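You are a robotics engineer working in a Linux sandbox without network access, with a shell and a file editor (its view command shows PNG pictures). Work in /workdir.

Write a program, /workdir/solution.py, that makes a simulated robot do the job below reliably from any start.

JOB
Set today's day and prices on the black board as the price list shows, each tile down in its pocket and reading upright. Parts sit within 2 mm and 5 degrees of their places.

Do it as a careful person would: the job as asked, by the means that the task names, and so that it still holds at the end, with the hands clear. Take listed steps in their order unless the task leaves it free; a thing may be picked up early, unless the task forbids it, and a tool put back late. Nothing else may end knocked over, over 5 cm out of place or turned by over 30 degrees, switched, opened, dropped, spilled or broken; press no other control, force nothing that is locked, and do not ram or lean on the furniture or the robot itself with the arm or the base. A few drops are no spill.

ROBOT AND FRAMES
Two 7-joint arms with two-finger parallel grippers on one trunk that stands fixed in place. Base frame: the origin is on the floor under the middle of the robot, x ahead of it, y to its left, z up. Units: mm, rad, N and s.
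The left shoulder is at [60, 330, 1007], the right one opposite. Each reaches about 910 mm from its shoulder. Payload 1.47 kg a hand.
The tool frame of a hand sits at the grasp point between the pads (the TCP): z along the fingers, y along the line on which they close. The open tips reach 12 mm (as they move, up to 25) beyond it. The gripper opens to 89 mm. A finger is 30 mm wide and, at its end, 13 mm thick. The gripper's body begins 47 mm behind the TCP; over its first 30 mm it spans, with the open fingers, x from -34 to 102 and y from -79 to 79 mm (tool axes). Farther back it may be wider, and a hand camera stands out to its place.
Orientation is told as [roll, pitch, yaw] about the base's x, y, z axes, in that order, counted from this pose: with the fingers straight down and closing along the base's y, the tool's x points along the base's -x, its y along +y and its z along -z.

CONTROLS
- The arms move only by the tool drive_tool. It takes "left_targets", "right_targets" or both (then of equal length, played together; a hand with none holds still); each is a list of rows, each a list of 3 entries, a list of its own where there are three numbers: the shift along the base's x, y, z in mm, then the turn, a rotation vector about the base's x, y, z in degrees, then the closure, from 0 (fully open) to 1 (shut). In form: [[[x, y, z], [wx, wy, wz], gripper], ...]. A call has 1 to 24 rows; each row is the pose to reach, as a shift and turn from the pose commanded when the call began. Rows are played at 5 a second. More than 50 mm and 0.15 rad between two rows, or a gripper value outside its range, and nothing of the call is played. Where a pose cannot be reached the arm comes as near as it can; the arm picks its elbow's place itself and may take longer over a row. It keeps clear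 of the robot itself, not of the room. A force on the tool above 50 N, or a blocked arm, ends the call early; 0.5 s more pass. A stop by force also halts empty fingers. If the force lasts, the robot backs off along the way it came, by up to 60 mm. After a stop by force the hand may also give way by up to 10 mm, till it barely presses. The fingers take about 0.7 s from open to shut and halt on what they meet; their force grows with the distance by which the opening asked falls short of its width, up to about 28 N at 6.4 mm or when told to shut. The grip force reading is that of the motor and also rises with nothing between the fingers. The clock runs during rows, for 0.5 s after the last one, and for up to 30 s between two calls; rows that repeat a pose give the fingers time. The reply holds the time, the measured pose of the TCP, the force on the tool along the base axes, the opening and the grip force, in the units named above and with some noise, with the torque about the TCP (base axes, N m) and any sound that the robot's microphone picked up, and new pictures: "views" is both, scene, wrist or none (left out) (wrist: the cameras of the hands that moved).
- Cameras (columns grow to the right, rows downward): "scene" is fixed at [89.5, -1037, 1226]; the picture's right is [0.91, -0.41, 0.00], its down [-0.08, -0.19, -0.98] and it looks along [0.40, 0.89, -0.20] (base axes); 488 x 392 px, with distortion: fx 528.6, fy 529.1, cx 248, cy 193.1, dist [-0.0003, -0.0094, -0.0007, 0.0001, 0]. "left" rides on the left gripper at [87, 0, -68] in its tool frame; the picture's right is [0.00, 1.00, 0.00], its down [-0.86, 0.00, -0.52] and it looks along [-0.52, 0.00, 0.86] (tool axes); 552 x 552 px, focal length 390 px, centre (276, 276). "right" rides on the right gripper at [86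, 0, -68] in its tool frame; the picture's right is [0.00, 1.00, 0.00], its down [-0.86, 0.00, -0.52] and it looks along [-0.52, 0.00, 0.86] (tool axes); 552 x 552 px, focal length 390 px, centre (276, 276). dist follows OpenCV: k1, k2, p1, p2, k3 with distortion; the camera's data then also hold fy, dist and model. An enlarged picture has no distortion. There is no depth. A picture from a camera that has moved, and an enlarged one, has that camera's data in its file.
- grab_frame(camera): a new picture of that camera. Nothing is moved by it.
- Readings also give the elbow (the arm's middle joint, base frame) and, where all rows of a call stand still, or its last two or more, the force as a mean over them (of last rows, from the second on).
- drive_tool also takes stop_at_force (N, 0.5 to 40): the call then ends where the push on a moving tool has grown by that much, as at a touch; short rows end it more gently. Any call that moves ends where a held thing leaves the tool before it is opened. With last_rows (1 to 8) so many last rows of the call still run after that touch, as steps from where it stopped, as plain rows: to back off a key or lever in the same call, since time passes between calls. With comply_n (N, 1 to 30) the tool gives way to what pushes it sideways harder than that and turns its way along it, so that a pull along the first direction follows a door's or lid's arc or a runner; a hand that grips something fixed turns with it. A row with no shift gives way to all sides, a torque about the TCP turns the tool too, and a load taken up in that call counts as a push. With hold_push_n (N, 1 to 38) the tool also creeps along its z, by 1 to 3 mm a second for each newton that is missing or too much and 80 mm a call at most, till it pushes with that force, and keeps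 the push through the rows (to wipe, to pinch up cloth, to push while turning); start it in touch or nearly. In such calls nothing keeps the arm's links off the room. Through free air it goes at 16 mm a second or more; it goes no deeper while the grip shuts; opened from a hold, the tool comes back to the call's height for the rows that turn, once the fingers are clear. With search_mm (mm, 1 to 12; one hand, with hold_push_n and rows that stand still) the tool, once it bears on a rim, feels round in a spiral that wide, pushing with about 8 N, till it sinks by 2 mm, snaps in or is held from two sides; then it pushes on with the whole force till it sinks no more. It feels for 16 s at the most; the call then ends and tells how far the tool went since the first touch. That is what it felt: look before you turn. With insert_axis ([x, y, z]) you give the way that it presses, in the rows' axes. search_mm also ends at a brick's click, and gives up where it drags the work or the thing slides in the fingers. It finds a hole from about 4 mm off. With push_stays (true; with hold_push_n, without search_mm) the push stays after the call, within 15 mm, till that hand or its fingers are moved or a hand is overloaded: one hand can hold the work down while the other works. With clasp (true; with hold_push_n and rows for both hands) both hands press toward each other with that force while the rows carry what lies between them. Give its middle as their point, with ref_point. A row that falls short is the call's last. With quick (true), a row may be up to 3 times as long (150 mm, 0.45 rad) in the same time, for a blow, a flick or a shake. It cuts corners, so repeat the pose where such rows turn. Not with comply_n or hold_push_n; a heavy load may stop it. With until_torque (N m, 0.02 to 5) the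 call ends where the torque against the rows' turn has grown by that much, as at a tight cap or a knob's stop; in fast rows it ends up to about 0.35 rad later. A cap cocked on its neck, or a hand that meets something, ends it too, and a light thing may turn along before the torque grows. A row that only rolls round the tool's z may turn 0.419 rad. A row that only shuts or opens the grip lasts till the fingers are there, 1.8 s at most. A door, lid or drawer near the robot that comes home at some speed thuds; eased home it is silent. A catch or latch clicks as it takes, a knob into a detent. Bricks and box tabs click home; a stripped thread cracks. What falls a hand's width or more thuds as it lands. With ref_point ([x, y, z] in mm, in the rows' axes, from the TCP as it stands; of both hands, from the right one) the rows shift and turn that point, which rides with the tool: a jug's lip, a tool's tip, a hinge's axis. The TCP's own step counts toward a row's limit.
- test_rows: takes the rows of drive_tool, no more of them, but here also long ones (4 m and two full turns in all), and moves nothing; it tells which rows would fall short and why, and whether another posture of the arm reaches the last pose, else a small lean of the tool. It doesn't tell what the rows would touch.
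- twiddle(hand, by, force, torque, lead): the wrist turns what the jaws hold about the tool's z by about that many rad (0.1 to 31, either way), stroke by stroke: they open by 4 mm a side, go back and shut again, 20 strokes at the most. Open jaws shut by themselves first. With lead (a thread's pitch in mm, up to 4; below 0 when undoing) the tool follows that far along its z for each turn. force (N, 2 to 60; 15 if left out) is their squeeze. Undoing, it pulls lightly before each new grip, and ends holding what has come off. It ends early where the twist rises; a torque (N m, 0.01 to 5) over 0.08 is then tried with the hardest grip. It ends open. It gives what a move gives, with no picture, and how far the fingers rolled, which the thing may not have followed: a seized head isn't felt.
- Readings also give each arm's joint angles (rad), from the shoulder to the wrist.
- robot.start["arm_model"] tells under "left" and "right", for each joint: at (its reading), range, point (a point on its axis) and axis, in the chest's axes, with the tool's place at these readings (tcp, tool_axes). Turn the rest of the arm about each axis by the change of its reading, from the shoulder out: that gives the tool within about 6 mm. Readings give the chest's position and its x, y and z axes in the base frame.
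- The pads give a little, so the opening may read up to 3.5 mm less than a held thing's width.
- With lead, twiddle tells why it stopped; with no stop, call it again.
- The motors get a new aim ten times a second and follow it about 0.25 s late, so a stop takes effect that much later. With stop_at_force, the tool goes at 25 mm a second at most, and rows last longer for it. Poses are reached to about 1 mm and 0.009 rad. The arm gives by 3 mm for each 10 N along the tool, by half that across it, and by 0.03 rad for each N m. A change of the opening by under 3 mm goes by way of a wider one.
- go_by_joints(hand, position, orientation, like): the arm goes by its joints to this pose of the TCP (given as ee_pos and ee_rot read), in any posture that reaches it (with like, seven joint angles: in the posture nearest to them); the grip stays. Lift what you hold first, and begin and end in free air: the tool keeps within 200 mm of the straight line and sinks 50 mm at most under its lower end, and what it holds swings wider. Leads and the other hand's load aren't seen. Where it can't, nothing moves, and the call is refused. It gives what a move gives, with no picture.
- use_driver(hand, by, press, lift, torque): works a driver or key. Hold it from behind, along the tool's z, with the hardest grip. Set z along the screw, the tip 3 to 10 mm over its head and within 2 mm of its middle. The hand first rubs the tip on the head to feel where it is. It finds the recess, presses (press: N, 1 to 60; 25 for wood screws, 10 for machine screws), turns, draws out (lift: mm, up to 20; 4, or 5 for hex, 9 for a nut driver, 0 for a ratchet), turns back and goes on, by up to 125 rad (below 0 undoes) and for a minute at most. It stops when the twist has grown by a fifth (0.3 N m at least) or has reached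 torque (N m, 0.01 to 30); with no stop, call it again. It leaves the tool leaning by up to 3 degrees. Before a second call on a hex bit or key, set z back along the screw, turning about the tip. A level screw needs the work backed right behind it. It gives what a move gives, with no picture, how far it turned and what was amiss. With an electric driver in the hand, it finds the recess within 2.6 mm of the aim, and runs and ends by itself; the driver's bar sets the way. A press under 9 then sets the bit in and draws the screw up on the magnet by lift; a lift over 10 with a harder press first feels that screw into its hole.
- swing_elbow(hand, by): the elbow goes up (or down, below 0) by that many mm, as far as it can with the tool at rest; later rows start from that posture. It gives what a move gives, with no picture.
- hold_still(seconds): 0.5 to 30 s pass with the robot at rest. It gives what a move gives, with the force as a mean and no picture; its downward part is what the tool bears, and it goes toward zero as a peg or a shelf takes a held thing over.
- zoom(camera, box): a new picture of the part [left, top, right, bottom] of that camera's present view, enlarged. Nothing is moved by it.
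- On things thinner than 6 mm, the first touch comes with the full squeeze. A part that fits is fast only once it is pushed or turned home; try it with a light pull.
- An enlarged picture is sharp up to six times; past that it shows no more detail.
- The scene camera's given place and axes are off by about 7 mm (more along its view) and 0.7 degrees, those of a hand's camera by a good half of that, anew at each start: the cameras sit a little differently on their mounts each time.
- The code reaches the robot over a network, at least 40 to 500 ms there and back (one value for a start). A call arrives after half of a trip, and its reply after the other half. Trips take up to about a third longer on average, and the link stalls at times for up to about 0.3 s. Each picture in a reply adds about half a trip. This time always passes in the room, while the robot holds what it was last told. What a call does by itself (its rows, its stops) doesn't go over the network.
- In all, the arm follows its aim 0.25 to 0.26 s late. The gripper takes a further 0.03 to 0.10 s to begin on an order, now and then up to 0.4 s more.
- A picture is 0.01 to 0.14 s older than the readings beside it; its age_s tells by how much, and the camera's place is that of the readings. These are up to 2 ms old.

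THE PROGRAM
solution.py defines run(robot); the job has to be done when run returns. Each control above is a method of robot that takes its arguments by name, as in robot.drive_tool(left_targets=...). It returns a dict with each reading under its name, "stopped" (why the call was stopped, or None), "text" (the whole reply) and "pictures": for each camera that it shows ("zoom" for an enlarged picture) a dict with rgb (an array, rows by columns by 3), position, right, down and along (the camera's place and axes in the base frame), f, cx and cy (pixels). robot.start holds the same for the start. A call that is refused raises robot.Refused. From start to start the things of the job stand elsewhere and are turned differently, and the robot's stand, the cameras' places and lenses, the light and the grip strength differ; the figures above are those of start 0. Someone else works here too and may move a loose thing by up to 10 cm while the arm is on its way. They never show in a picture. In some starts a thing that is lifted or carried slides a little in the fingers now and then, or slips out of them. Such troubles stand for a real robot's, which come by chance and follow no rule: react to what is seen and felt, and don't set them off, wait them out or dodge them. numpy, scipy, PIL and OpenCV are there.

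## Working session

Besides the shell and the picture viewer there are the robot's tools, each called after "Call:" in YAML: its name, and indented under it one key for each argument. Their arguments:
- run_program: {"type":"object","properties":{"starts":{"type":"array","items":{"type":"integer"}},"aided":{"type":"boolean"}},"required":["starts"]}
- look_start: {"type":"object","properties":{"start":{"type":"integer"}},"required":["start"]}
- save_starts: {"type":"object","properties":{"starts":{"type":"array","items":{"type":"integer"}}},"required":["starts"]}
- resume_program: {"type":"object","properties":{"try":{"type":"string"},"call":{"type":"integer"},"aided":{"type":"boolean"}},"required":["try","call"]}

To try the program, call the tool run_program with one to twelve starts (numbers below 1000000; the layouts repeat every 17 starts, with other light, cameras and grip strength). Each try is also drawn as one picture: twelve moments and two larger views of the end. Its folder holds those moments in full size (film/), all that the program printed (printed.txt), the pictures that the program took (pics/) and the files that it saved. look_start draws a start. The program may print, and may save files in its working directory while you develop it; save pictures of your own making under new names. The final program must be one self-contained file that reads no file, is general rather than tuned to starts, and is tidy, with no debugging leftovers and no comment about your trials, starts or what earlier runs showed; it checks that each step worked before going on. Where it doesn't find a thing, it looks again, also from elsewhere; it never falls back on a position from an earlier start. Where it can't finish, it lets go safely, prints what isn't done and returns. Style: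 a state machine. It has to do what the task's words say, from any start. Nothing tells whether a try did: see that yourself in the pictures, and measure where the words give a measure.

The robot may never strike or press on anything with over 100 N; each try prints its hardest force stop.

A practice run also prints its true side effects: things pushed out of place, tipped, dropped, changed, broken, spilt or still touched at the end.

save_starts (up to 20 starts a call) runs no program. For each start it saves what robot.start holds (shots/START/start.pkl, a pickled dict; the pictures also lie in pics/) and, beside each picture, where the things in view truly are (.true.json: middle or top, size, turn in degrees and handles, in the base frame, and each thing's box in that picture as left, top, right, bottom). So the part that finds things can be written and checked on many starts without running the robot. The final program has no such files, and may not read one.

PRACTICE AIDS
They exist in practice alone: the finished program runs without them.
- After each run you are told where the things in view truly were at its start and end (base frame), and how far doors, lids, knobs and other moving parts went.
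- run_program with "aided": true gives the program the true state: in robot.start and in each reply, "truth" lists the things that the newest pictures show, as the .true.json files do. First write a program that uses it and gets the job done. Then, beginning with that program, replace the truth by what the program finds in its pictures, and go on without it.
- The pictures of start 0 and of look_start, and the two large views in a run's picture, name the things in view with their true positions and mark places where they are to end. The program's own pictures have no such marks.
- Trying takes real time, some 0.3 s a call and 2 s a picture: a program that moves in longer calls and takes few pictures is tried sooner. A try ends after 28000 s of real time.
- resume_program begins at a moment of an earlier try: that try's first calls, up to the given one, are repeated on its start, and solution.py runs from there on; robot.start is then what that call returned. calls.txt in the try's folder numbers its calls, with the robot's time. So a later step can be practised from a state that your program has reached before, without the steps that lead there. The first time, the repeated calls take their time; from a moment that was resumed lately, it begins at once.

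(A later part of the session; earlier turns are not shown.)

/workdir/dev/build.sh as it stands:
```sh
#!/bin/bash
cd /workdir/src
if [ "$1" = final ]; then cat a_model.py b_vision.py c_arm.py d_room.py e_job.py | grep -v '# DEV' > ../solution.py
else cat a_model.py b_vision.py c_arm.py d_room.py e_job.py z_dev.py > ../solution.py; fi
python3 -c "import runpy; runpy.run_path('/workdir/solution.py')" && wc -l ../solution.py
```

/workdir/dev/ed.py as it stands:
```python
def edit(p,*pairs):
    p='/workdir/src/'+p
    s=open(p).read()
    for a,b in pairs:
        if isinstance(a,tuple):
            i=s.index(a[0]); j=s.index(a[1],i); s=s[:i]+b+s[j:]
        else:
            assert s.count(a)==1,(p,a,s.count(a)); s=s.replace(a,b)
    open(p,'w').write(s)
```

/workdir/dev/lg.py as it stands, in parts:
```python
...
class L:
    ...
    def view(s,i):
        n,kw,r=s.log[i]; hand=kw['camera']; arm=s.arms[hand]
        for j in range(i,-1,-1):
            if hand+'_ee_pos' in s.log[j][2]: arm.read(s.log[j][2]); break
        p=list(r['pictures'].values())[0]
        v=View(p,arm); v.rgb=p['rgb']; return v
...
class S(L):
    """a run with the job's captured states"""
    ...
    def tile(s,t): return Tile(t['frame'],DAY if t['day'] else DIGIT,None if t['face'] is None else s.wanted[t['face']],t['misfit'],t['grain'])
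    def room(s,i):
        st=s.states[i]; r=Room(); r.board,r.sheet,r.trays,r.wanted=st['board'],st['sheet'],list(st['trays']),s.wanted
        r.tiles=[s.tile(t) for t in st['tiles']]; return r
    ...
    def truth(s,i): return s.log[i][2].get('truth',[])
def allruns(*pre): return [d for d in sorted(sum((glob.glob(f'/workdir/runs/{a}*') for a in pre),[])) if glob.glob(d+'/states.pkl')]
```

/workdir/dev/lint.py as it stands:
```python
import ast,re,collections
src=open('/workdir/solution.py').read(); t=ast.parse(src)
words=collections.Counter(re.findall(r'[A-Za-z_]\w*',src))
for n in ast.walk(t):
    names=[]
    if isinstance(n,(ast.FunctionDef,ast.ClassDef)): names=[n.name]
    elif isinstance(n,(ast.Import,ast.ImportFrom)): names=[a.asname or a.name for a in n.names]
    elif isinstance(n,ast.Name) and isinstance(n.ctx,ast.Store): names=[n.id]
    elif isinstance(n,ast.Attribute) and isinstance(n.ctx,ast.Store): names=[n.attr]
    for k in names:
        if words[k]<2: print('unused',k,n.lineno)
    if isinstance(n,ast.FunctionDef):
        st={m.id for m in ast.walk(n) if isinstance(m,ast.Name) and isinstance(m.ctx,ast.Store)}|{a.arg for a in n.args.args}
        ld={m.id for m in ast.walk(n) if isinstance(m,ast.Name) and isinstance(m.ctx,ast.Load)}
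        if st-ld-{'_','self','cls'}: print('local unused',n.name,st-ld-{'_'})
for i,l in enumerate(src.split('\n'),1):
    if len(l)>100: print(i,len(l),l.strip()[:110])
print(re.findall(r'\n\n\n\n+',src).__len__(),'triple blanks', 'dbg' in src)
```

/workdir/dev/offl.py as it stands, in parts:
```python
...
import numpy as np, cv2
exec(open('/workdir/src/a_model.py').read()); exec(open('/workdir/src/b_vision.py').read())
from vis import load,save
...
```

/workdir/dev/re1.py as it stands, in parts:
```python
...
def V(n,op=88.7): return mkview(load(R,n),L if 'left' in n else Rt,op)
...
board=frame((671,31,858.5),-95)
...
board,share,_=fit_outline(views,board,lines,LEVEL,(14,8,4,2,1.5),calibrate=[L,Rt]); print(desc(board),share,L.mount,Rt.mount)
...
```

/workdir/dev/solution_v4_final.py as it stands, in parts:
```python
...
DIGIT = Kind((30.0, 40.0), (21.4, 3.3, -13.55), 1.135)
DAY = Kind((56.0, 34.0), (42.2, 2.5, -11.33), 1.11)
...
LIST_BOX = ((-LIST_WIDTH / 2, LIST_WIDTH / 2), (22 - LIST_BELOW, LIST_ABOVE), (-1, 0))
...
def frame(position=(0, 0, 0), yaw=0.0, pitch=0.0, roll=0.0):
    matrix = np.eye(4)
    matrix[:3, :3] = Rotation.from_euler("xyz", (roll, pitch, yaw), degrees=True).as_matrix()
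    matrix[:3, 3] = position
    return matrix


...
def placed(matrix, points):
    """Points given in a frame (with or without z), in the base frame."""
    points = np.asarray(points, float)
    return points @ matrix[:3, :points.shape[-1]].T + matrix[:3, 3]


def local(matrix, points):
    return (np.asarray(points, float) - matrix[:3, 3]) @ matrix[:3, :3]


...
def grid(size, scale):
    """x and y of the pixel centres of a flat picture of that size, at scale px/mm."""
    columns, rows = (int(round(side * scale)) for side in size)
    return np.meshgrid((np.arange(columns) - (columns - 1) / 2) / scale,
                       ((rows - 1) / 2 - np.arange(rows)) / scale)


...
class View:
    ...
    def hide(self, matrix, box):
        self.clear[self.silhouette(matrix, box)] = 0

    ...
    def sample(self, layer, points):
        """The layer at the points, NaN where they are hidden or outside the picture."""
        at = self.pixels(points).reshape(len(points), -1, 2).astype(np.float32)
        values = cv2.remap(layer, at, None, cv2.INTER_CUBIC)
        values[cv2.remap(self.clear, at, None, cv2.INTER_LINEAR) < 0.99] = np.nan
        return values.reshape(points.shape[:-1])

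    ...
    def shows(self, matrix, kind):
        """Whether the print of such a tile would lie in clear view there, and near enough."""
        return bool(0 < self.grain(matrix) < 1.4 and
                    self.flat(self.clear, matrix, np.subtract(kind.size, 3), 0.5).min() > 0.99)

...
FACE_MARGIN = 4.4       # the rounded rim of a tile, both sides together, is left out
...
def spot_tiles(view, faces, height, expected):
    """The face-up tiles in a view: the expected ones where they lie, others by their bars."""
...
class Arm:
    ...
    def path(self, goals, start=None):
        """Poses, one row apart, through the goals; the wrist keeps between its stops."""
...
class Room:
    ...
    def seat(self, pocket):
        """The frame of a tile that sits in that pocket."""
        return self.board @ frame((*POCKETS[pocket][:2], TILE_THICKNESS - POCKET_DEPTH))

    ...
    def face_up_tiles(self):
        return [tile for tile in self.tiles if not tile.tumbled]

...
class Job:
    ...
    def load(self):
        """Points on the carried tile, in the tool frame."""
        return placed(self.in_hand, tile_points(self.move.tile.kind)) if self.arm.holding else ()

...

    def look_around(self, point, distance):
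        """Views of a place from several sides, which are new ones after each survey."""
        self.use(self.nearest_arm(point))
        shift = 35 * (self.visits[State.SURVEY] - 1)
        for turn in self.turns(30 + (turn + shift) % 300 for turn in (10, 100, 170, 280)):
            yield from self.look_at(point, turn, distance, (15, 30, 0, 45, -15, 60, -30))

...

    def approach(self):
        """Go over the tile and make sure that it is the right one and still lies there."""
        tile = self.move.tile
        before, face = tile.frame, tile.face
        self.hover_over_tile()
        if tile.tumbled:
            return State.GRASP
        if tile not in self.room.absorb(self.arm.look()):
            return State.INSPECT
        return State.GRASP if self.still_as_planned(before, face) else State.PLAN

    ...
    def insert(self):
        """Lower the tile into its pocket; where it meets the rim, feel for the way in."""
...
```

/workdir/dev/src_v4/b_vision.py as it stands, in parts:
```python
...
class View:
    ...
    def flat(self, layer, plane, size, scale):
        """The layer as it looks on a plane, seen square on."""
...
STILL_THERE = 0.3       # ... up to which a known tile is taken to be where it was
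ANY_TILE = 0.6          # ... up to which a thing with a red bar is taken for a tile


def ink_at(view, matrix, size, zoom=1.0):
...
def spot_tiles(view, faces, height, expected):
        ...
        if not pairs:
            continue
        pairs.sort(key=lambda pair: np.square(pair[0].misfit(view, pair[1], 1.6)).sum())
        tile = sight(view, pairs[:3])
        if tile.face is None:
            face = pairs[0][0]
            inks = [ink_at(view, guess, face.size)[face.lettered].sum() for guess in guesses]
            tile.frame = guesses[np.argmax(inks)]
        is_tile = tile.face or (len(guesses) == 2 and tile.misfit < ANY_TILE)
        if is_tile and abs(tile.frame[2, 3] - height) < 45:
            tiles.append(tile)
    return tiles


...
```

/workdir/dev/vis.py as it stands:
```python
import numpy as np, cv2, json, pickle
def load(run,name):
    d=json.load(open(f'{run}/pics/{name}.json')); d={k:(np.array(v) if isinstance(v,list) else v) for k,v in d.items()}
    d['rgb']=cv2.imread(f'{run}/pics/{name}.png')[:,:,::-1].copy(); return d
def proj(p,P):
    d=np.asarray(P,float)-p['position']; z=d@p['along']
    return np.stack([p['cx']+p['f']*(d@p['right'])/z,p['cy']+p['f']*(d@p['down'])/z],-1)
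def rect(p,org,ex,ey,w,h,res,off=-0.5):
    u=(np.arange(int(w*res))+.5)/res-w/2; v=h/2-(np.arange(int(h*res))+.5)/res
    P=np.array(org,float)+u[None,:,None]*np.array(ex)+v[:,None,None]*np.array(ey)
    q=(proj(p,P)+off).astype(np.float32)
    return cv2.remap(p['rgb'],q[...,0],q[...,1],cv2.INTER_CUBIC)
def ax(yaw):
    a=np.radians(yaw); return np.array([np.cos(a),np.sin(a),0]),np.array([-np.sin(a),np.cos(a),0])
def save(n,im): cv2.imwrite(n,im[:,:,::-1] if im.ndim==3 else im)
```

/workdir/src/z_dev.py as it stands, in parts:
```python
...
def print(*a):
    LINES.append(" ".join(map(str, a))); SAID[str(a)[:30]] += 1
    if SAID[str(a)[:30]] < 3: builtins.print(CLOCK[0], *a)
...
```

```bash
cd /workdir/dev; cat lg.py; ls -d ../runs/*/log.pkl | wc -l; nproc; awk 'NR>=55 && NR<=86' ../runs/030_start755052/calls.txt | tr '\n' ';'; sed -n '/def lower/,/def look/p' ../src/c_arm.py
```

```text
"""offline access to a logged run"""
import sys,json,glob,pickle,time
import numpy as np, cv2
for f in ('a_model','b_vision','c_arm','d_room','e_job'): exec(compile(open(f'/workdir/src/{f}.py').read(),f,'exec'))
from vis import save
np.set_printoptions(suppress=True,linewidth=200,precision=2)
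def desc(m): return f"({m[0,3]:.1f} {m[1,3]:.1f} {m[2,3]:.1f} y{yaw_of(m):.1f} t{tilt_of(m):.1f})"
def dbg(*a): pass
def dbg_tiles(*a): pass
def loadlog(run):
    if not run.startswith('/'): run=glob.glob(f'/workdir/runs/{run}*')[0]
    log=pickle.load(open(run+'/log.pkl','rb'))
    for _,_,r in log:
        for p in r.get('pictures',{}).values(): p['rgb']=cv2.imdecode(p['rgb'],cv2.IMREAD_UNCHANGED)
    return log
class Fake:
    class Refused(Exception): pass
    def __init__(s,log): s.start=log[0][2]
class L:
    def __init__(s,run,mounts=None):
        s.log=loadlog(run); s.arms={n:Arm(Fake(s.log),n) for n in('left','right')}
        if mounts is not None:
            for a,m in zip(s.arms.values(),mounts): a.mount=np.array(m,float)
    def view(s,i):
        n,kw,r=s.log[i]; hand=kw['camera']; arm=s.arms[hand]
        for j in range(i,-1,-1):
            if hand+'_ee_pos' in s.log[j][2]: arm.read(s.log[j][2]); break
        p=list(r['pictures'].values())[0]
        v=View(p,arm); v.rgb=p['rgb']; return v
    def pics(s): return [i for i,(n,kw,r) in enumerate(s.log) if n in('grab_frame','zoom')]
class S(L):
    """a run with the job's captured states"""
    def __init__(s,run):
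        s.dir=run if run.startswith('/') else glob.glob(f'/workdir/runs/{run}*')[0]
        s.states=pickle.load(open(s.dir+'/states.pkl','rb')); last=s.states[max(s.states)]
        super().__init__(s.dir,last['mounts']); s.name=s.dir.split('/')[-1]
        z=max(i for i in s.states if s.log[i][0]=='zoom'); v=s.view(z); sheet=last['sheet']; s.wanted=[]
        for x,y,k in POCKETS:
            f=Face(v,sheet@frame((LIST_SCALE*x,LIST_SCALE*y,0)),k)
            s.wanted.append(next((w for w in s.wanted if w.likeness(f)>0.96),f))
    def tile(s,t): return Tile(t['frame'],DAY if t['day'] else DIGIT,None if t['face'] is None else s.wanted[t['face']],t['misfit'],t['grain'])
    def room(s,i):
        st=s.states[i]; r=Room(); r.board,r.sheet,r.trays,r.wanted=st['board'],st['sheet'],list(st['trays']),s.wanted
        r.tiles=[s.tile(t) for t in st['tiles']]; return r
    def move(s,i):
        m=s.states[i]['move']; t=s.tile(m['tile']); return Move(t,Grip(s.arms[m['grip'][0]],t.kind,*m['grip'][1:]),m['goal'],m['pocket'])
    def truth(s,i): return s.log[i][2].get('truth',[])
def allruns(*pre): return [d for d in sorted(sum((glob.glob(f'/workdir/runs/{a}*') for a in pre),[])) if glob.glob(d+'/states.pkl')]
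53
2
55 154.5 s drive_tool;56 156.6 s drive_tool;57 158.8 s drive_tool;58 159.3 s grab_frame;59 165.1 s drive_tool;60 167.3 s go_by_joints;61 167.8 s test_rows;62 171.1 s drive_tool;63 171.6 s grab_frame;64 177.5 s drive_tool;65 179.4 s drive_tool;66 181.1 s drive_tool;67 184.6 s drive_tool;68 185.0 s grab_frame;69 189.9 s drive_tool;70 195.1 s drive_tool;71 196.6 s drive_tool;72 198.2 s drive_tool;73 198.6 s grab_frame;74 203.7 s drive_tool;75 205.7 s drive_tool;76 207.4 s drive_tool;77 207.8 s grab_frame;78 212.1 s test_rows;79 217.8 s drive_tool;80 219.7 s drive_tool;81 220.1 s grab_frame;82 226.3 s drive_tool;83 228.3 s drive_tool;84 230.0 s drive_tool;85 236.4 s drive_tool;86 238.0 s hold_still;    def lower(self, goal, slow, force=4):
        """Go over the goal and down, slowly over the last mm.  Returns True if it touched."""
        height = max(self.pose.z - goal.z, 1.0)
        slow = min(slow, height)
        heights = [*np.linspace(height, slow, 2 + int((height - slow) / 12))[1:],
                   *np.linspace(slow, 0, 2 + min(int(slow / 1.1), 12))[1:]]
        poses = self.path([goal.raised(height)]) + [goal.raised(up) for up in heights]
        if not self.play(poses, stop_at_force=force) and not self.stopped:
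            raise Stuck(f"the {self.name} hand did not get down to {np.round(goal)}")
        return bool(self.stopped)

    @property
    def twist(self):
        """How far the joints are wound up from the posture with the elbow above the arm."""
        flipped = self.joints[5] < -0.1 or abs(self.joints[4]) > 1.6
        return np.pi if flipped else abs(self.joints[2])

    def untwist(self):
        """Take the posture with the elbow above the arm, at the same pose."""
        first, bend, last = np.radians([self.swing * self.bearing(*self.position[:2]),
                                        self.posture(self.pose)[1],
                                        self.spin * (self.turn(self.pose) - 180)]).tolist()
        like = [first, 0.0, 0.0, self.joints[3], 0.0, bend, last]
        with suppress(self.robot.Refused):
            self.read(self.robot.go_by_joints(hand=self.name, position=list(self.position),
                                              orientation=list(self.orientation), like=like))
            self.aim = self.tool

    def feel_in(self, radius):
        """Bearing on a rim, feel round for the hole and push into it."""
        self.play([self.pose] * 3, hold_push_n=6, search_mm=radius, insert_axis=[0, 0, -1])

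    def set_opening(self, opening):
        """Choose the opening that the fingers take during the next motion."""
        self.closure = float(np.clip(1 - opening / FULL_OPENING, 0, 1))

    def work_fingers(self, opening):
        self.holding = False
        self.set_opening(opening)
        self.play([self.pose] * 4)

    def look(self, box=None):
```

```bash
cd /workdir; cp solution.py dev/solution_v4_final.py; cat > solution.py <<'EOF'
def run(robot):
    print("\n".join(l for l in robot.start["text"].split("\n") if not l.startswith("left") and "joint" not in l and "chest" not in l and "truth" not in l)[:900])
    for t in robot.start.get("truth", []):
        if "five" in t["name"] or "board" in t["name"]: print(t["name"], t["centre"], t["yaw"], t["tilt"])
EOF
cat > dev/ghost.py <<'EOF'
import sys; sys.path.insert(0,'/workdir/dev')
from lg import *
rows=[]
runs=allruns('009','01')[int(sys.argv[1])::2]
for d in runs:
    s=S(d); faces=list(dict.fromkeys(s.wanted))
    for i,st in s.states.items():
        what=[x for x in st['stack'] if x in('release','approach','survey','verify','inspect','look_around')]
        if not what: continue
        v=s.view(i); v.hide(st['sheet'],LIST_BOX); room=s.room(i); T=[t for t in s.truth(i) if 'tile' in t['name']]
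        exp=[t for t in room.face_up_tiles() if v.shows(t.frame,t.kind)]
        for t in spot_tiles(v,faces,room.counter+22,exp):
            if t in exp: continue
            red=v.sample(v.red,placed(t.frame,np.dstack(grid(np.subtract(t.kind.size,FACE_MARGIN),0.5))))
            near=min((np.hypot(*(np.array(u['centre'][:2])-t.frame[:2,3])) for u in T),default=999)
            rows.append((s.name,i,what[0],t.face is not None,t.kind==DAY,t.misfit,np.nanmedian(red),near,*local(room.board,t.frame[:3,3])))
    print(s.name,end=' ',flush=True)
pickle.dump(rows,open(f'/tmp/ghost{sys.argv[1]}.pkl','wb'))
EOF
cd dev; (OMP_NUM_THREADS=1 python3 ghost.py 0 > /tmp/g0.txt 2>&1 &) ; (OMP_NUM_THREADS=1 python3 ghost.py 1 > /tmp/g1.txt 2>&1 &); sleep 5; python3 -c "
from lg import *
print(len(allruns('009','01')))"
```

```text
23
```

Call:
resume_program:
  try: "030_start755052"
  call: 69
  aided: true

```text
start 755052: the program ran to its end; ended at 184 s after 0 calls; force stops 0; side effects: price tile02 is still touched; picture: runs/031_start755052/film.png
truly, at the start (base frame, mm): black price board middle [593.0, 39.0, 849.0], turned -90.0 degrees; tuesday tile middle [552.0, 486.0, 849.0], turned -83.0 degrees; number one tile middle [543.0, 382.0, 853.0], turned 58.0 degrees; number four tile middle [746.0, -368.0, 853.0], turned 92.0 degrees; number five tile middle [488.0, -173.0, 849.0], turned -153.0 degrees; number two tile middle [802.0, 312.0, 849.0], turned -10.0 degrees; number three tile middle [702.0, -218.0, 853.0], turned 89.0 degrees; number seven tile middle [491.0, 276.0, 849.0], turned -179.0 degrees; number two tile middle [829.0, -293.0, 849.0], turned 162.0 degrees; number five tile middle [670.0, 470.0, 849.0], turned 88.0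 degrees; number four tile middle [697.0, -300.0, 853.0], turned 177.0 degrees; friday tile middle [570.0, -297.0, 853.0], turned -79.0 degrees; number six tile middle [640.0, -341.0, 853.0], turned -80.0 degrees; grey parts tray middle [642.0, -295.0, 846.0], turned -90.0 degrees; number eight tile middle [565.0, 251.0, 853.0], turned -6.0 degrees
truly, at the end (base frame, mm): black price board middle [593.0, 39.0, 849.0], turned -90.0 degrees; tuesday tile middle [552.0, 486.0, 849.0], turned -83.0 degrees; number one tile middle [543.0, 382.0, 853.0], turned 58.0 degrees; number five tile middle [513.0, -9.0, 868.0], turned -90.0 degrees; number two tile middle [802.0, 312.0, 849.0], turned -10.0 degrees; number three tile middle [702.0, -218.0, 853.0], turned 89.0 degrees; number seven tile middle [491.0, 276.0, 849.0], turned -179.0 degrees; number two tile middle [829.0, -293.0, 849.0], turned 162.0 degrees; number five tile middle [670.0, 470.0, 849.0], turned 88.0 degrees; number four tile middle [513.0, -54.0, 861.0], turned -90.0 degrees; number eight tile middle [565.0, 251.0, 853.0], turned -6.0 degrees; grey parts tray middle [642.0, -295.0, 846.0], turned -90.0 degrees; number zero tile middle [717.0, 283.0, 853.0], turned -75.0 degrees; price list middle [882.0, -10.0, 973.0], turned -90.0 degrees; green parts tray middle [642.0, 325.0, 846.0], turned -90.0 degrees; bucket handle middle [587.0, 0.0, 463.0], turned to 93.0 degrees (shut 93.0, open -93.0)
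truly, parts that move: bucket handle turns from 93 (shut) to -93 (open) degrees: 93 at the start, 93 to 93 on the way, 93 at the end
time: 183.7
right_ee_pos: [512.9, -11.8, 893.5]
right_ee_rot: [-0.002, 0.181, -1.562]
right_ft_force: [-0.5, -0.6, -0.1]
right_torque: [0.04, -0.02, -0.01]
right_grip_width: 40.1
right_grasp_force: 27.5
right_elbow: [174.2, -263.8, 1274.4]
stopped in row 14 (right hand): the force on the tool changed by as much as was asked; the commanded pose now lies on the row's line, as far along as the tool got
black price board [593.0, 39.0, 849.0] -90.0 0
number five tile [513.0, -9.0, 868.0] -90.0 0
number five tile [670.0, 470.0, 849.0] 88.0 0
```

Call:
resume_program:
  try: "030_start755052"
  call: 70
  aided: true

```text
start 755052: the program ran to its end; ended at 189 s after 0 calls; force stops 0; side effects: price tile02 is still touched; picture: runs/032_start755052/film.png
truly, at the start (base frame, mm): black price board middle [593.0, 39.0, 849.0], turned -90.0 degrees; tuesday tile middle [552.0, 486.0, 849.0], turned -83.0 degrees; number one tile middle [543.0, 382.0, 853.0], turned 58.0 degrees; number four tile middle [746.0, -368.0, 853.0], turned 92.0 degrees; number five tile middle [488.0, -173.0, 849.0], turned -153.0 degrees; number two tile middle [802.0, 312.0, 849.0], turned -10.0 degrees; number three tile middle [702.0, -218.0, 853.0], turned 89.0 degrees; number seven tile middle [491.0, 276.0, 849.0], turned -179.0 degrees; number two tile middle [829.0, -293.0, 849.0], turned 162.0 degrees; number five tile middle [670.0, 470.0, 849.0], turned 88.0 degrees; number four tile middle [697.0, -300.0, 853.0], turned 177.0 degrees; friday tile middle [570.0, -297.0, 853.0], turned -79.0 degrees; number six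 tile middle [640.0, -341.0, 853.0], turned -80.0 degrees; grey parts tray middle [642.0, -295.0, 846.0], turned -90.0 degrees; number eight tile middle [565.0, 251.0, 853.0], turned -6.0 degrees
truly, at the end (base frame, mm): black price board middle [593.0, 39.0, 849.0], turned -90.0 degrees; tuesday tile middle [552.0, 486.0, 849.0], turned -83.0 degrees; number one tile middle [543.0, 382.0, 853.0], turned 58.0 degrees; number five tile middle [513.0, -7.0, 867.0], turned -90.0 degrees; number two tile middle [802.0, 312.0, 849.0], turned -10.0 degrees; number seven tile middle [491.0, 276.0, 849.0], turned -179.0 degrees; number five tile middle [670.0, 470.0, 849.0], turned 88.0 degrees; number four tile middle [513.0, -54.0, 861.0], turned -90.0 degrees; number eight tile middle [565.0, 251.0, 853.0], turned -6.0 degrees; grey parts tray middle [642.0, -295.0, 846.0], turned -90.0 degrees; number zero tile middle [717.0, 283.0, 853.0], turned -75.0 degrees; price list middle [882.0, -10.0, 973.0], turned -90.0 degrees; green parts tray middle [642.0, 325.0, 846.0], turned -90.0 degrees; bucket handle middle [587.0, 0.0, 463.0], turned to 93.0 degrees (shut 93.0, open -93.0)
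truly, parts that move: bucket handle turns from 93 (shut) to -93 (open) degrees: 93 at the start, 93 to 93 on the way, 93 at the end
time: 189.2
right_ee_pos: [512.5, -9.1, 892.2]
right_ee_rot: [-0.007, 0.173, -1.573]
right_ft_force: [-0.1, -1.4, 1.0]
right_mean force: [-0.91, 1.04, 5.77]
right_torque: [-0.03, 0.03, 0.01]
right_grip_width: 39.8
right_grasp_force: 28.4
right_elbow: [177.6, -262.2, 1271.6]
the right tool went since the first touch: [-0.8, 1.9, -1.1]
stopped in row 3 (right hand): it sank and bears again, or is held from two sides; the commanded pose is now the measured one
black price board [593.0, 39.0, 849.0] -90.0 0
number five tile [513.0, -7.0, 867.0] -90.0 0
number five tile [670.0, 470.0, 849.0] 88.0 0
```

Call:
resume_program:
  try: "030_start755052"
  call: 74
  aided: true

```text
start 755052: the program ran to its end; ended at 198 s after 0 calls; force stops 0; side effects: price tile02 is still touched; picture: runs/033_start755052/film.png
truly, at the start (base frame, mm): black price board middle [593.0, 39.0, 849.0], turned -90.0 degrees; tuesday tile middle [552.0, 486.0, 849.0], turned -83.0 degrees; number one tile middle [543.0, 382.0, 853.0], turned 58.0 degrees; number four tile middle [746.0, -368.0, 853.0], turned 92.0 degrees; number five tile middle [488.0, -173.0, 849.0], turned -153.0 degrees; number two tile middle [802.0, 312.0, 849.0], turned -10.0 degrees; number three tile middle [702.0, -218.0, 853.0], turned 89.0 degrees; number seven tile middle [491.0, 276.0, 849.0], turned -179.0 degrees; number two tile middle [829.0, -293.0, 849.0], turned 162.0 degrees; number five tile middle [670.0, 470.0, 849.0], turned 88.0 degrees; number four tile middle [697.0, -300.0, 853.0], turned 177.0 degrees; friday tile middle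 [570.0, -297.0, 853.0], turned -79.0 degrees; number six tile middle [640.0, -341.0, 853.0], turned -80.0 degrees; grey parts tray middle [642.0, -295.0, 846.0], turned -90.0 degrees; number eight tile middle [565.0, 251.0, 853.0], turned -6.0 degrees
truly, at the end (base frame, mm): black price board middle [593.0, 39.0, 849.0], turned -90.0 degrees; tuesday tile middle [552.0, 486.0, 849.0], turned -83.0 degrees; number one tile middle [543.0, 382.0, 853.0], turned 58.0 degrees; number five tile middle [512.0, -7.0, 861.0], turned -89.0 degrees; number two tile middle [802.0, 312.0, 849.0], turned -10.0 degrees; number seven tile middle [491.0, 276.0, 849.0], turned -179.0 degrees; number five tile middle [670.0, 470.0, 849.0], turned 88.0 degrees; number four tile middle [513.0, -54.0, 861.0], turned -90.0 degrees; number eight tile middle [565.0, 251.0, 853.0], turned -6.0 degrees; grey parts tray middle [642.0, -295.0, 846.0], turned -90.0 degrees; number zero tile middle [717.0, 283.0, 853.0], turned -75.0 degrees; green parts tray middle [642.0, 325.0, 846.0], turned -90.0 degrees; price list middle [882.0, -10.0, 973.0], turned -90.0 degrees; bucket handle middle [587.0, 0.0, 463.0], turned to 93.0 degrees (shut 93.0, open -93.0)
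truly, parts that move: bucket handle turns from 93 (shut) to -93 (open) degrees: 93 at the start, 93 to 93 on the way, 93 at the end
time: 197.8
right_ee_pos: [511.9, -9.3, 886.4]
right_ee_rot: [-0.002, 0.183, -1.548]
right_ft_force: [-1.4, -1.0, 3.7]
right_torque: [-0.02, 0.02, -0.02]
right_grip_width: 40.1
right_grasp_force: 27.5
right_elbow: [177.2, -262.8, 1272.4]
black price board [593.0, 39.0, 849.0] -90.0 0
number five tile [512.0, -7.0, 861.0] -89.0 0
number five tile [670.0, 470.0, 849.0] 88.0 0
```

```bash
cd /workdir; cp dev/solution_v4_final.py solution.py; cat /tmp/g0.txt /tmp/g1.txt
```

```text
009_start0 010_start2 010_start4 011_start5 011_start7 011_start9 012_start12 012_start14 012_start16 Traceback (most recent call last):
  File "/workdir/dev/ghost.py", line 6, in <module>
    s=S(d); faces=list(dict.fromkeys(s.wanted))
  File "/workdir/dev/lg.py", line 36, in __init__
    super().__init__(s.dir,last['mounts']); s.name=s.dir.split('/')[-1]
    ~~~~~~~~~~~~~~~~^^^^^^^^^^^^^^^^^^^^^^
  File "/workdir/dev/lg.py", line 21, in __init__
    s.log=loadlog(run); s.arms={n:Arm(Fake(s.log),n) for n in('left','right')}
          ~~~~~~~^^^^^
  File "/workdir/dev/lg.py", line 12, in loadlog
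    log=pickle.load(open(run+'/log.pkl','rb'))
                    ~~~~^^^^^^^^^^^^^^^^^^^^^
FileNotFoundError: [Errno 2] No such file or directory: '/workdir/runs/015_start29/log.pkl'
010_start1 010_start3 011_start10 011_start6 011_start8 012_start11 012_start13 012_start15 Traceback (most recent call last):
  File "/workdir/dev/ghost.py", line 6, in <module>
    s=S(d); faces=list(dict.fromkeys(s.wanted))
  File "/workdir/dev/lg.py", line 36, in __init__
    super().__init__(s.dir,last['mounts']); s.name=s.dir.split('/')[-1]
    ~~~~~~~~~~~~~~~~^^^^^^^^^^^^^^^^^^^^^^
  File "/workdir/dev/lg.py", line 21, in __init__
    s.log=loadlog(run); s.arms={n:Arm(Fake(s.log),n) for n in('left','right')}
          ~~~~~~~^^^^^
  File "/workdir/dev/lg.py", line 12, in loadlog
    log=pickle.load(open(run+'/log.pkl','rb'))
                    ~~~~^^^^^^^^^^^^^^^^^^^^^
FileNotFoundError: [Errno 2] No such file or directory: '/workdir/runs/015_start22/log.pkl'
```

```bash
cd /workdir/dev; sed -i "s/^runs=allruns('009','01')/runs=[d for d in allruns('009','01') if glob.glob(d+'\/log.pkl')]/" ghost.py; (OMP_NUM_THREADS=1 python3 ghost.py 0 > /tmp/g0.txt 2>&1 &) ; OMP_NUM_THREADS=1 python3 ghost.py 1 > /tmp/g1.txt 2>&1; while pgrep -f ghost.py >/dev/null; do sleep 2; done; python3 - <<'EOF'
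import pickle,numpy as np
rows=pickle.load(open('/tmp/ghost0.pkl','rb'))+pickle.load(open('/tmp/ghost1.pkl','rb'))
print(len(rows))
for read in (True,False):
    for day in (False,True):
        r=[x for x in rows if x[3]==read and x[4]==day and x[7]<20]
        if r: print('real read',read,'day',day,len(r),'red pct',np.nanpercentile([x[6] for x in r],(1,50,99,100)).round(3),'misfit',np.percentile([x[5] for x in r],(50,99,100)).round(2))
g=[x for x in rows if x[7]>=20]
print('phantoms',len(g))
for x in g[:60]: print(x[:5],np.round(x[5:],2))
EOF
```

```text
1639
real read True day False 1283 red pct [-0.025  0.002  0.036  0.049] misfit [0.01 0.04 0.08]
real read True day True 111 red pct [-0.004  0.065  0.094  0.094] misfit [0.01 0.07 0.07]
real read False day False 179 red pct [-0.026  0.004  0.034  0.039] misfit [0.21 0.43 0.48]
real read False day True 52 red pct [0.016 0.058 0.102 0.104] misfit [0.49 0.52 0.52]
phantoms 14
('009_start0', 120, 'look_around', False, False) [ 2.5000e-01 -1.2000e-01  2.5750e+01 -2.1574e+02 -7.4080e+01  3.0000e+00]
('010_start4', 139, 'release', False, False) [  0.32  -0.    25.38  94.94 -53.09   3.  ]
('010_start4', 199, 'look_around', False, False) [ 4.400e-01 -1.000e-02  2.635e+01  8.770e+01  3.450e+00  3.000e+00]
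('010_start4', 233, 'look_around', False, False) [ 5.600e-01 -1.000e-02  2.564e+01  8.860e+01 -5.339e+01  3.000e+00]
('011_start5', 39, 'survey', False, True) [ 4.7000e-01  2.0000e-02  2.3220e+01  3.2246e+02 -7.2720e+01  3.0000e+00]
('011_start7', 182, 'look_around', False, False) [   0.37   -0.     32.16   -5.81 -115.65    3.  ]
('011_start9', 61, 'approach', False, False) [ 5.0000e-01  1.0000e-02  2.5040e+01 -3.7379e+02 -1.5468e+02  3.0000e+00]
('011_start9', 73, 'release', False, False) [ 0.55  0.28 44.88 33.05 89.7   3.  ]
('011_start9', 73, 'release', False, False) [ 0.56  0.38 31.65 -2.05 61.56  3.  ]
('012_start14', 48, 'approach', False, True) [ 4.9000e-01  2.0000e-02  2.1690e+01  3.4047e+02 -4.8510e+01  3.0000e+00]
('011_start10', 30, 'survey', False, True) [ 4.800e-01 -1.000e-02  2.414e+01  3.355e+02 -8.791e+01  3.000e+00]
('011_start6', 29, 'survey', False, True) [ 4.8000e-01  1.0000e-02  2.3980e+01  3.3671e+02 -8.2300e+00  3.0000e+00]
('011_start6', 62, 'approach', False, False) [ 2.1000e-01 -3.0000e-02  2.8250e+01 -1.8731e+02 -4.2180e+01  3.0000e+00]
('012_start15', 37, 'survey', False, False) [ 2.6000e-01  2.0000e-02  2.6340e+01  3.9652e+02 -3.8600e+01  3.0000e+00]
```

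```bash
cd /workdir/dev; cat > e9.py <<'EOF'
from ed import edit
edit('b_vision.py',
("""ANY_TILE = 0.6          # ... up to which a thing with a red bar is taken for a tile
""","""ANY_TILE = 0.6          # ... up to which a thing with a red bar is taken for a tile
RED_GROUND = 0.2        # no tile's face is as red as this; the board's band is
"""),
("""        is_tile = tile.face or (len(guesses) == 2 and tile.misfit < ANY_TILE)
""","""        pale = np.median(view.flat(view.red, tile.frame, kind.size, 0.5)) < RED_GROUND
        is_tile = tile.face or (len(guesses) == 2 and tile.misfit < ANY_TILE and pale)
"""))
EOF
PYTHONPATH=. python3 e9.py; python3 re1.py | grep -v "^   [0-9]"; cat >> re1.py <<'EOF'
print('redness')
for n,(x,y,a) in (('191_left',(-3,67.2,0)),('194_left',(-1.7,68.5,1)),('205_left',(6,87.7,88))):
    v=V(n,33); print(n,np.median(v.flat(v.red,room.board@frame((x,y,18),a),DIGIT.size,0.5)))
v=V('221_left',40); print('day tile',np.median(v.flat(v.red,room.seat(0),DAY.size,0.5)))
EOF
python3 re1.py | tail -5
python3 - <<'EOF'
# redness of the yellow day tile in the last picture of every unaided try (all colour casts)
import glob,cv2,numpy as np
out=[]
for d in sorted(glob.glob('/workdir/runs/0[23]*_start*')):
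    ps=sorted(p for p in glob.glob(d+'/pics/*.png') if 'left' in p or 'right' in p)
    if len(ps)<30: continue
    worst=0
    for p in ps[-3:]:
        im=cv2.imread(p).astype(np.float32); b,g,r=im[...,0],im[...,1],im[...,2]
        m=(g>90)&(b<0.45*g)&(r>0.9*g)
        if m.sum()>600: worst=max(worst,np.median(((r-g)/(r+g+20))[m]))
    out.append(worst)
print(len(out),np.sort(out)[-8:].round(3))
EOF
```

```text
670.7 30.4 859.1 yaw -95.1 tilt 0.0 0.9369598373157092 [-4.92 -1.87 -4.66  0.04 -0.15  0.08] [ 4.76  0.85  2.96 -0.    0.08  0.35]
1.0 200
1.0
191_left
   sight 0.9 -1.2 -3.7 yaw -0.3 tilt 2.6 0.00794965656717369 0.4495780257736886
194_left
   sight 0.6 -0.9 -2.6 yaw -0.4 tilt 0.6 0.012170463981875707 0.48701683843588833
202_left
   sight 1.4 0.7 -0.4 yaw -0.1 tilt 2.7 0.013995827343682248 0.615580170894837
205_left
   sight 0.8 0.1 -4.5 yaw -0.9 tilt 4.5 0.012703920136060717 0.6618219059172971
208_left
   sight 1.0 0.1 -4.4 yaw -0.4 tilt 4.2 0.014534081625737487 0.6597891657949051
redness
191_left 0.36116904
194_left 0.40736997
205_left 0.59500635
day tile 0.12736306
46 [0.099 0.099 0.099 0.1   0.101 0.101 0.105 0.106]
```

```bash
cd /workdir; dev/build.sh final; python3 dev/lint.py | tail -2; diff solution.py dev/solution_v4_final.py; cp solution.py dev/solution_v5_final.py; cp -r src dev/src_v5; grep -c "dbg\|DEV" solution.py; python3 -c "
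import glob
used={int(d.split('start')[1]) for d in glob.glob('runs/*_start*')}
s=[123400+41003*i for i in range(17)]
print(s,[x%17 for x in s],[x for x in s if x in used])"
```

```text
1875 ../solution.py
unused finish 1857
0 triple blanks False
478d477
< RED_GROUND = 0.2        # no tile's face is as red as this; the board's band is
646,647c645
<         pale = np.median(view.flat(view.red, tile.frame, kind.size, 0.5)) < RED_GROUND
<         is_tile = tile.face or (len(guesses) == 2 and tile.misfit < ANY_TILE and pale)
---
>         is_tile = tile.face or (len(guesses) == 2 and tile.misfit < ANY_TILE)
0
[123400, 164403, 205406, 246409, 287412, 328415, 369418, 410421, 451424, 492427, 533430, 574433, 615436, 656439, 697442, 738445, 779448] [14, 13, 12, 11, 10, 9, 8, 7, 6, 5, 4, 3, 2, 1, 0, 16, 15] []
```

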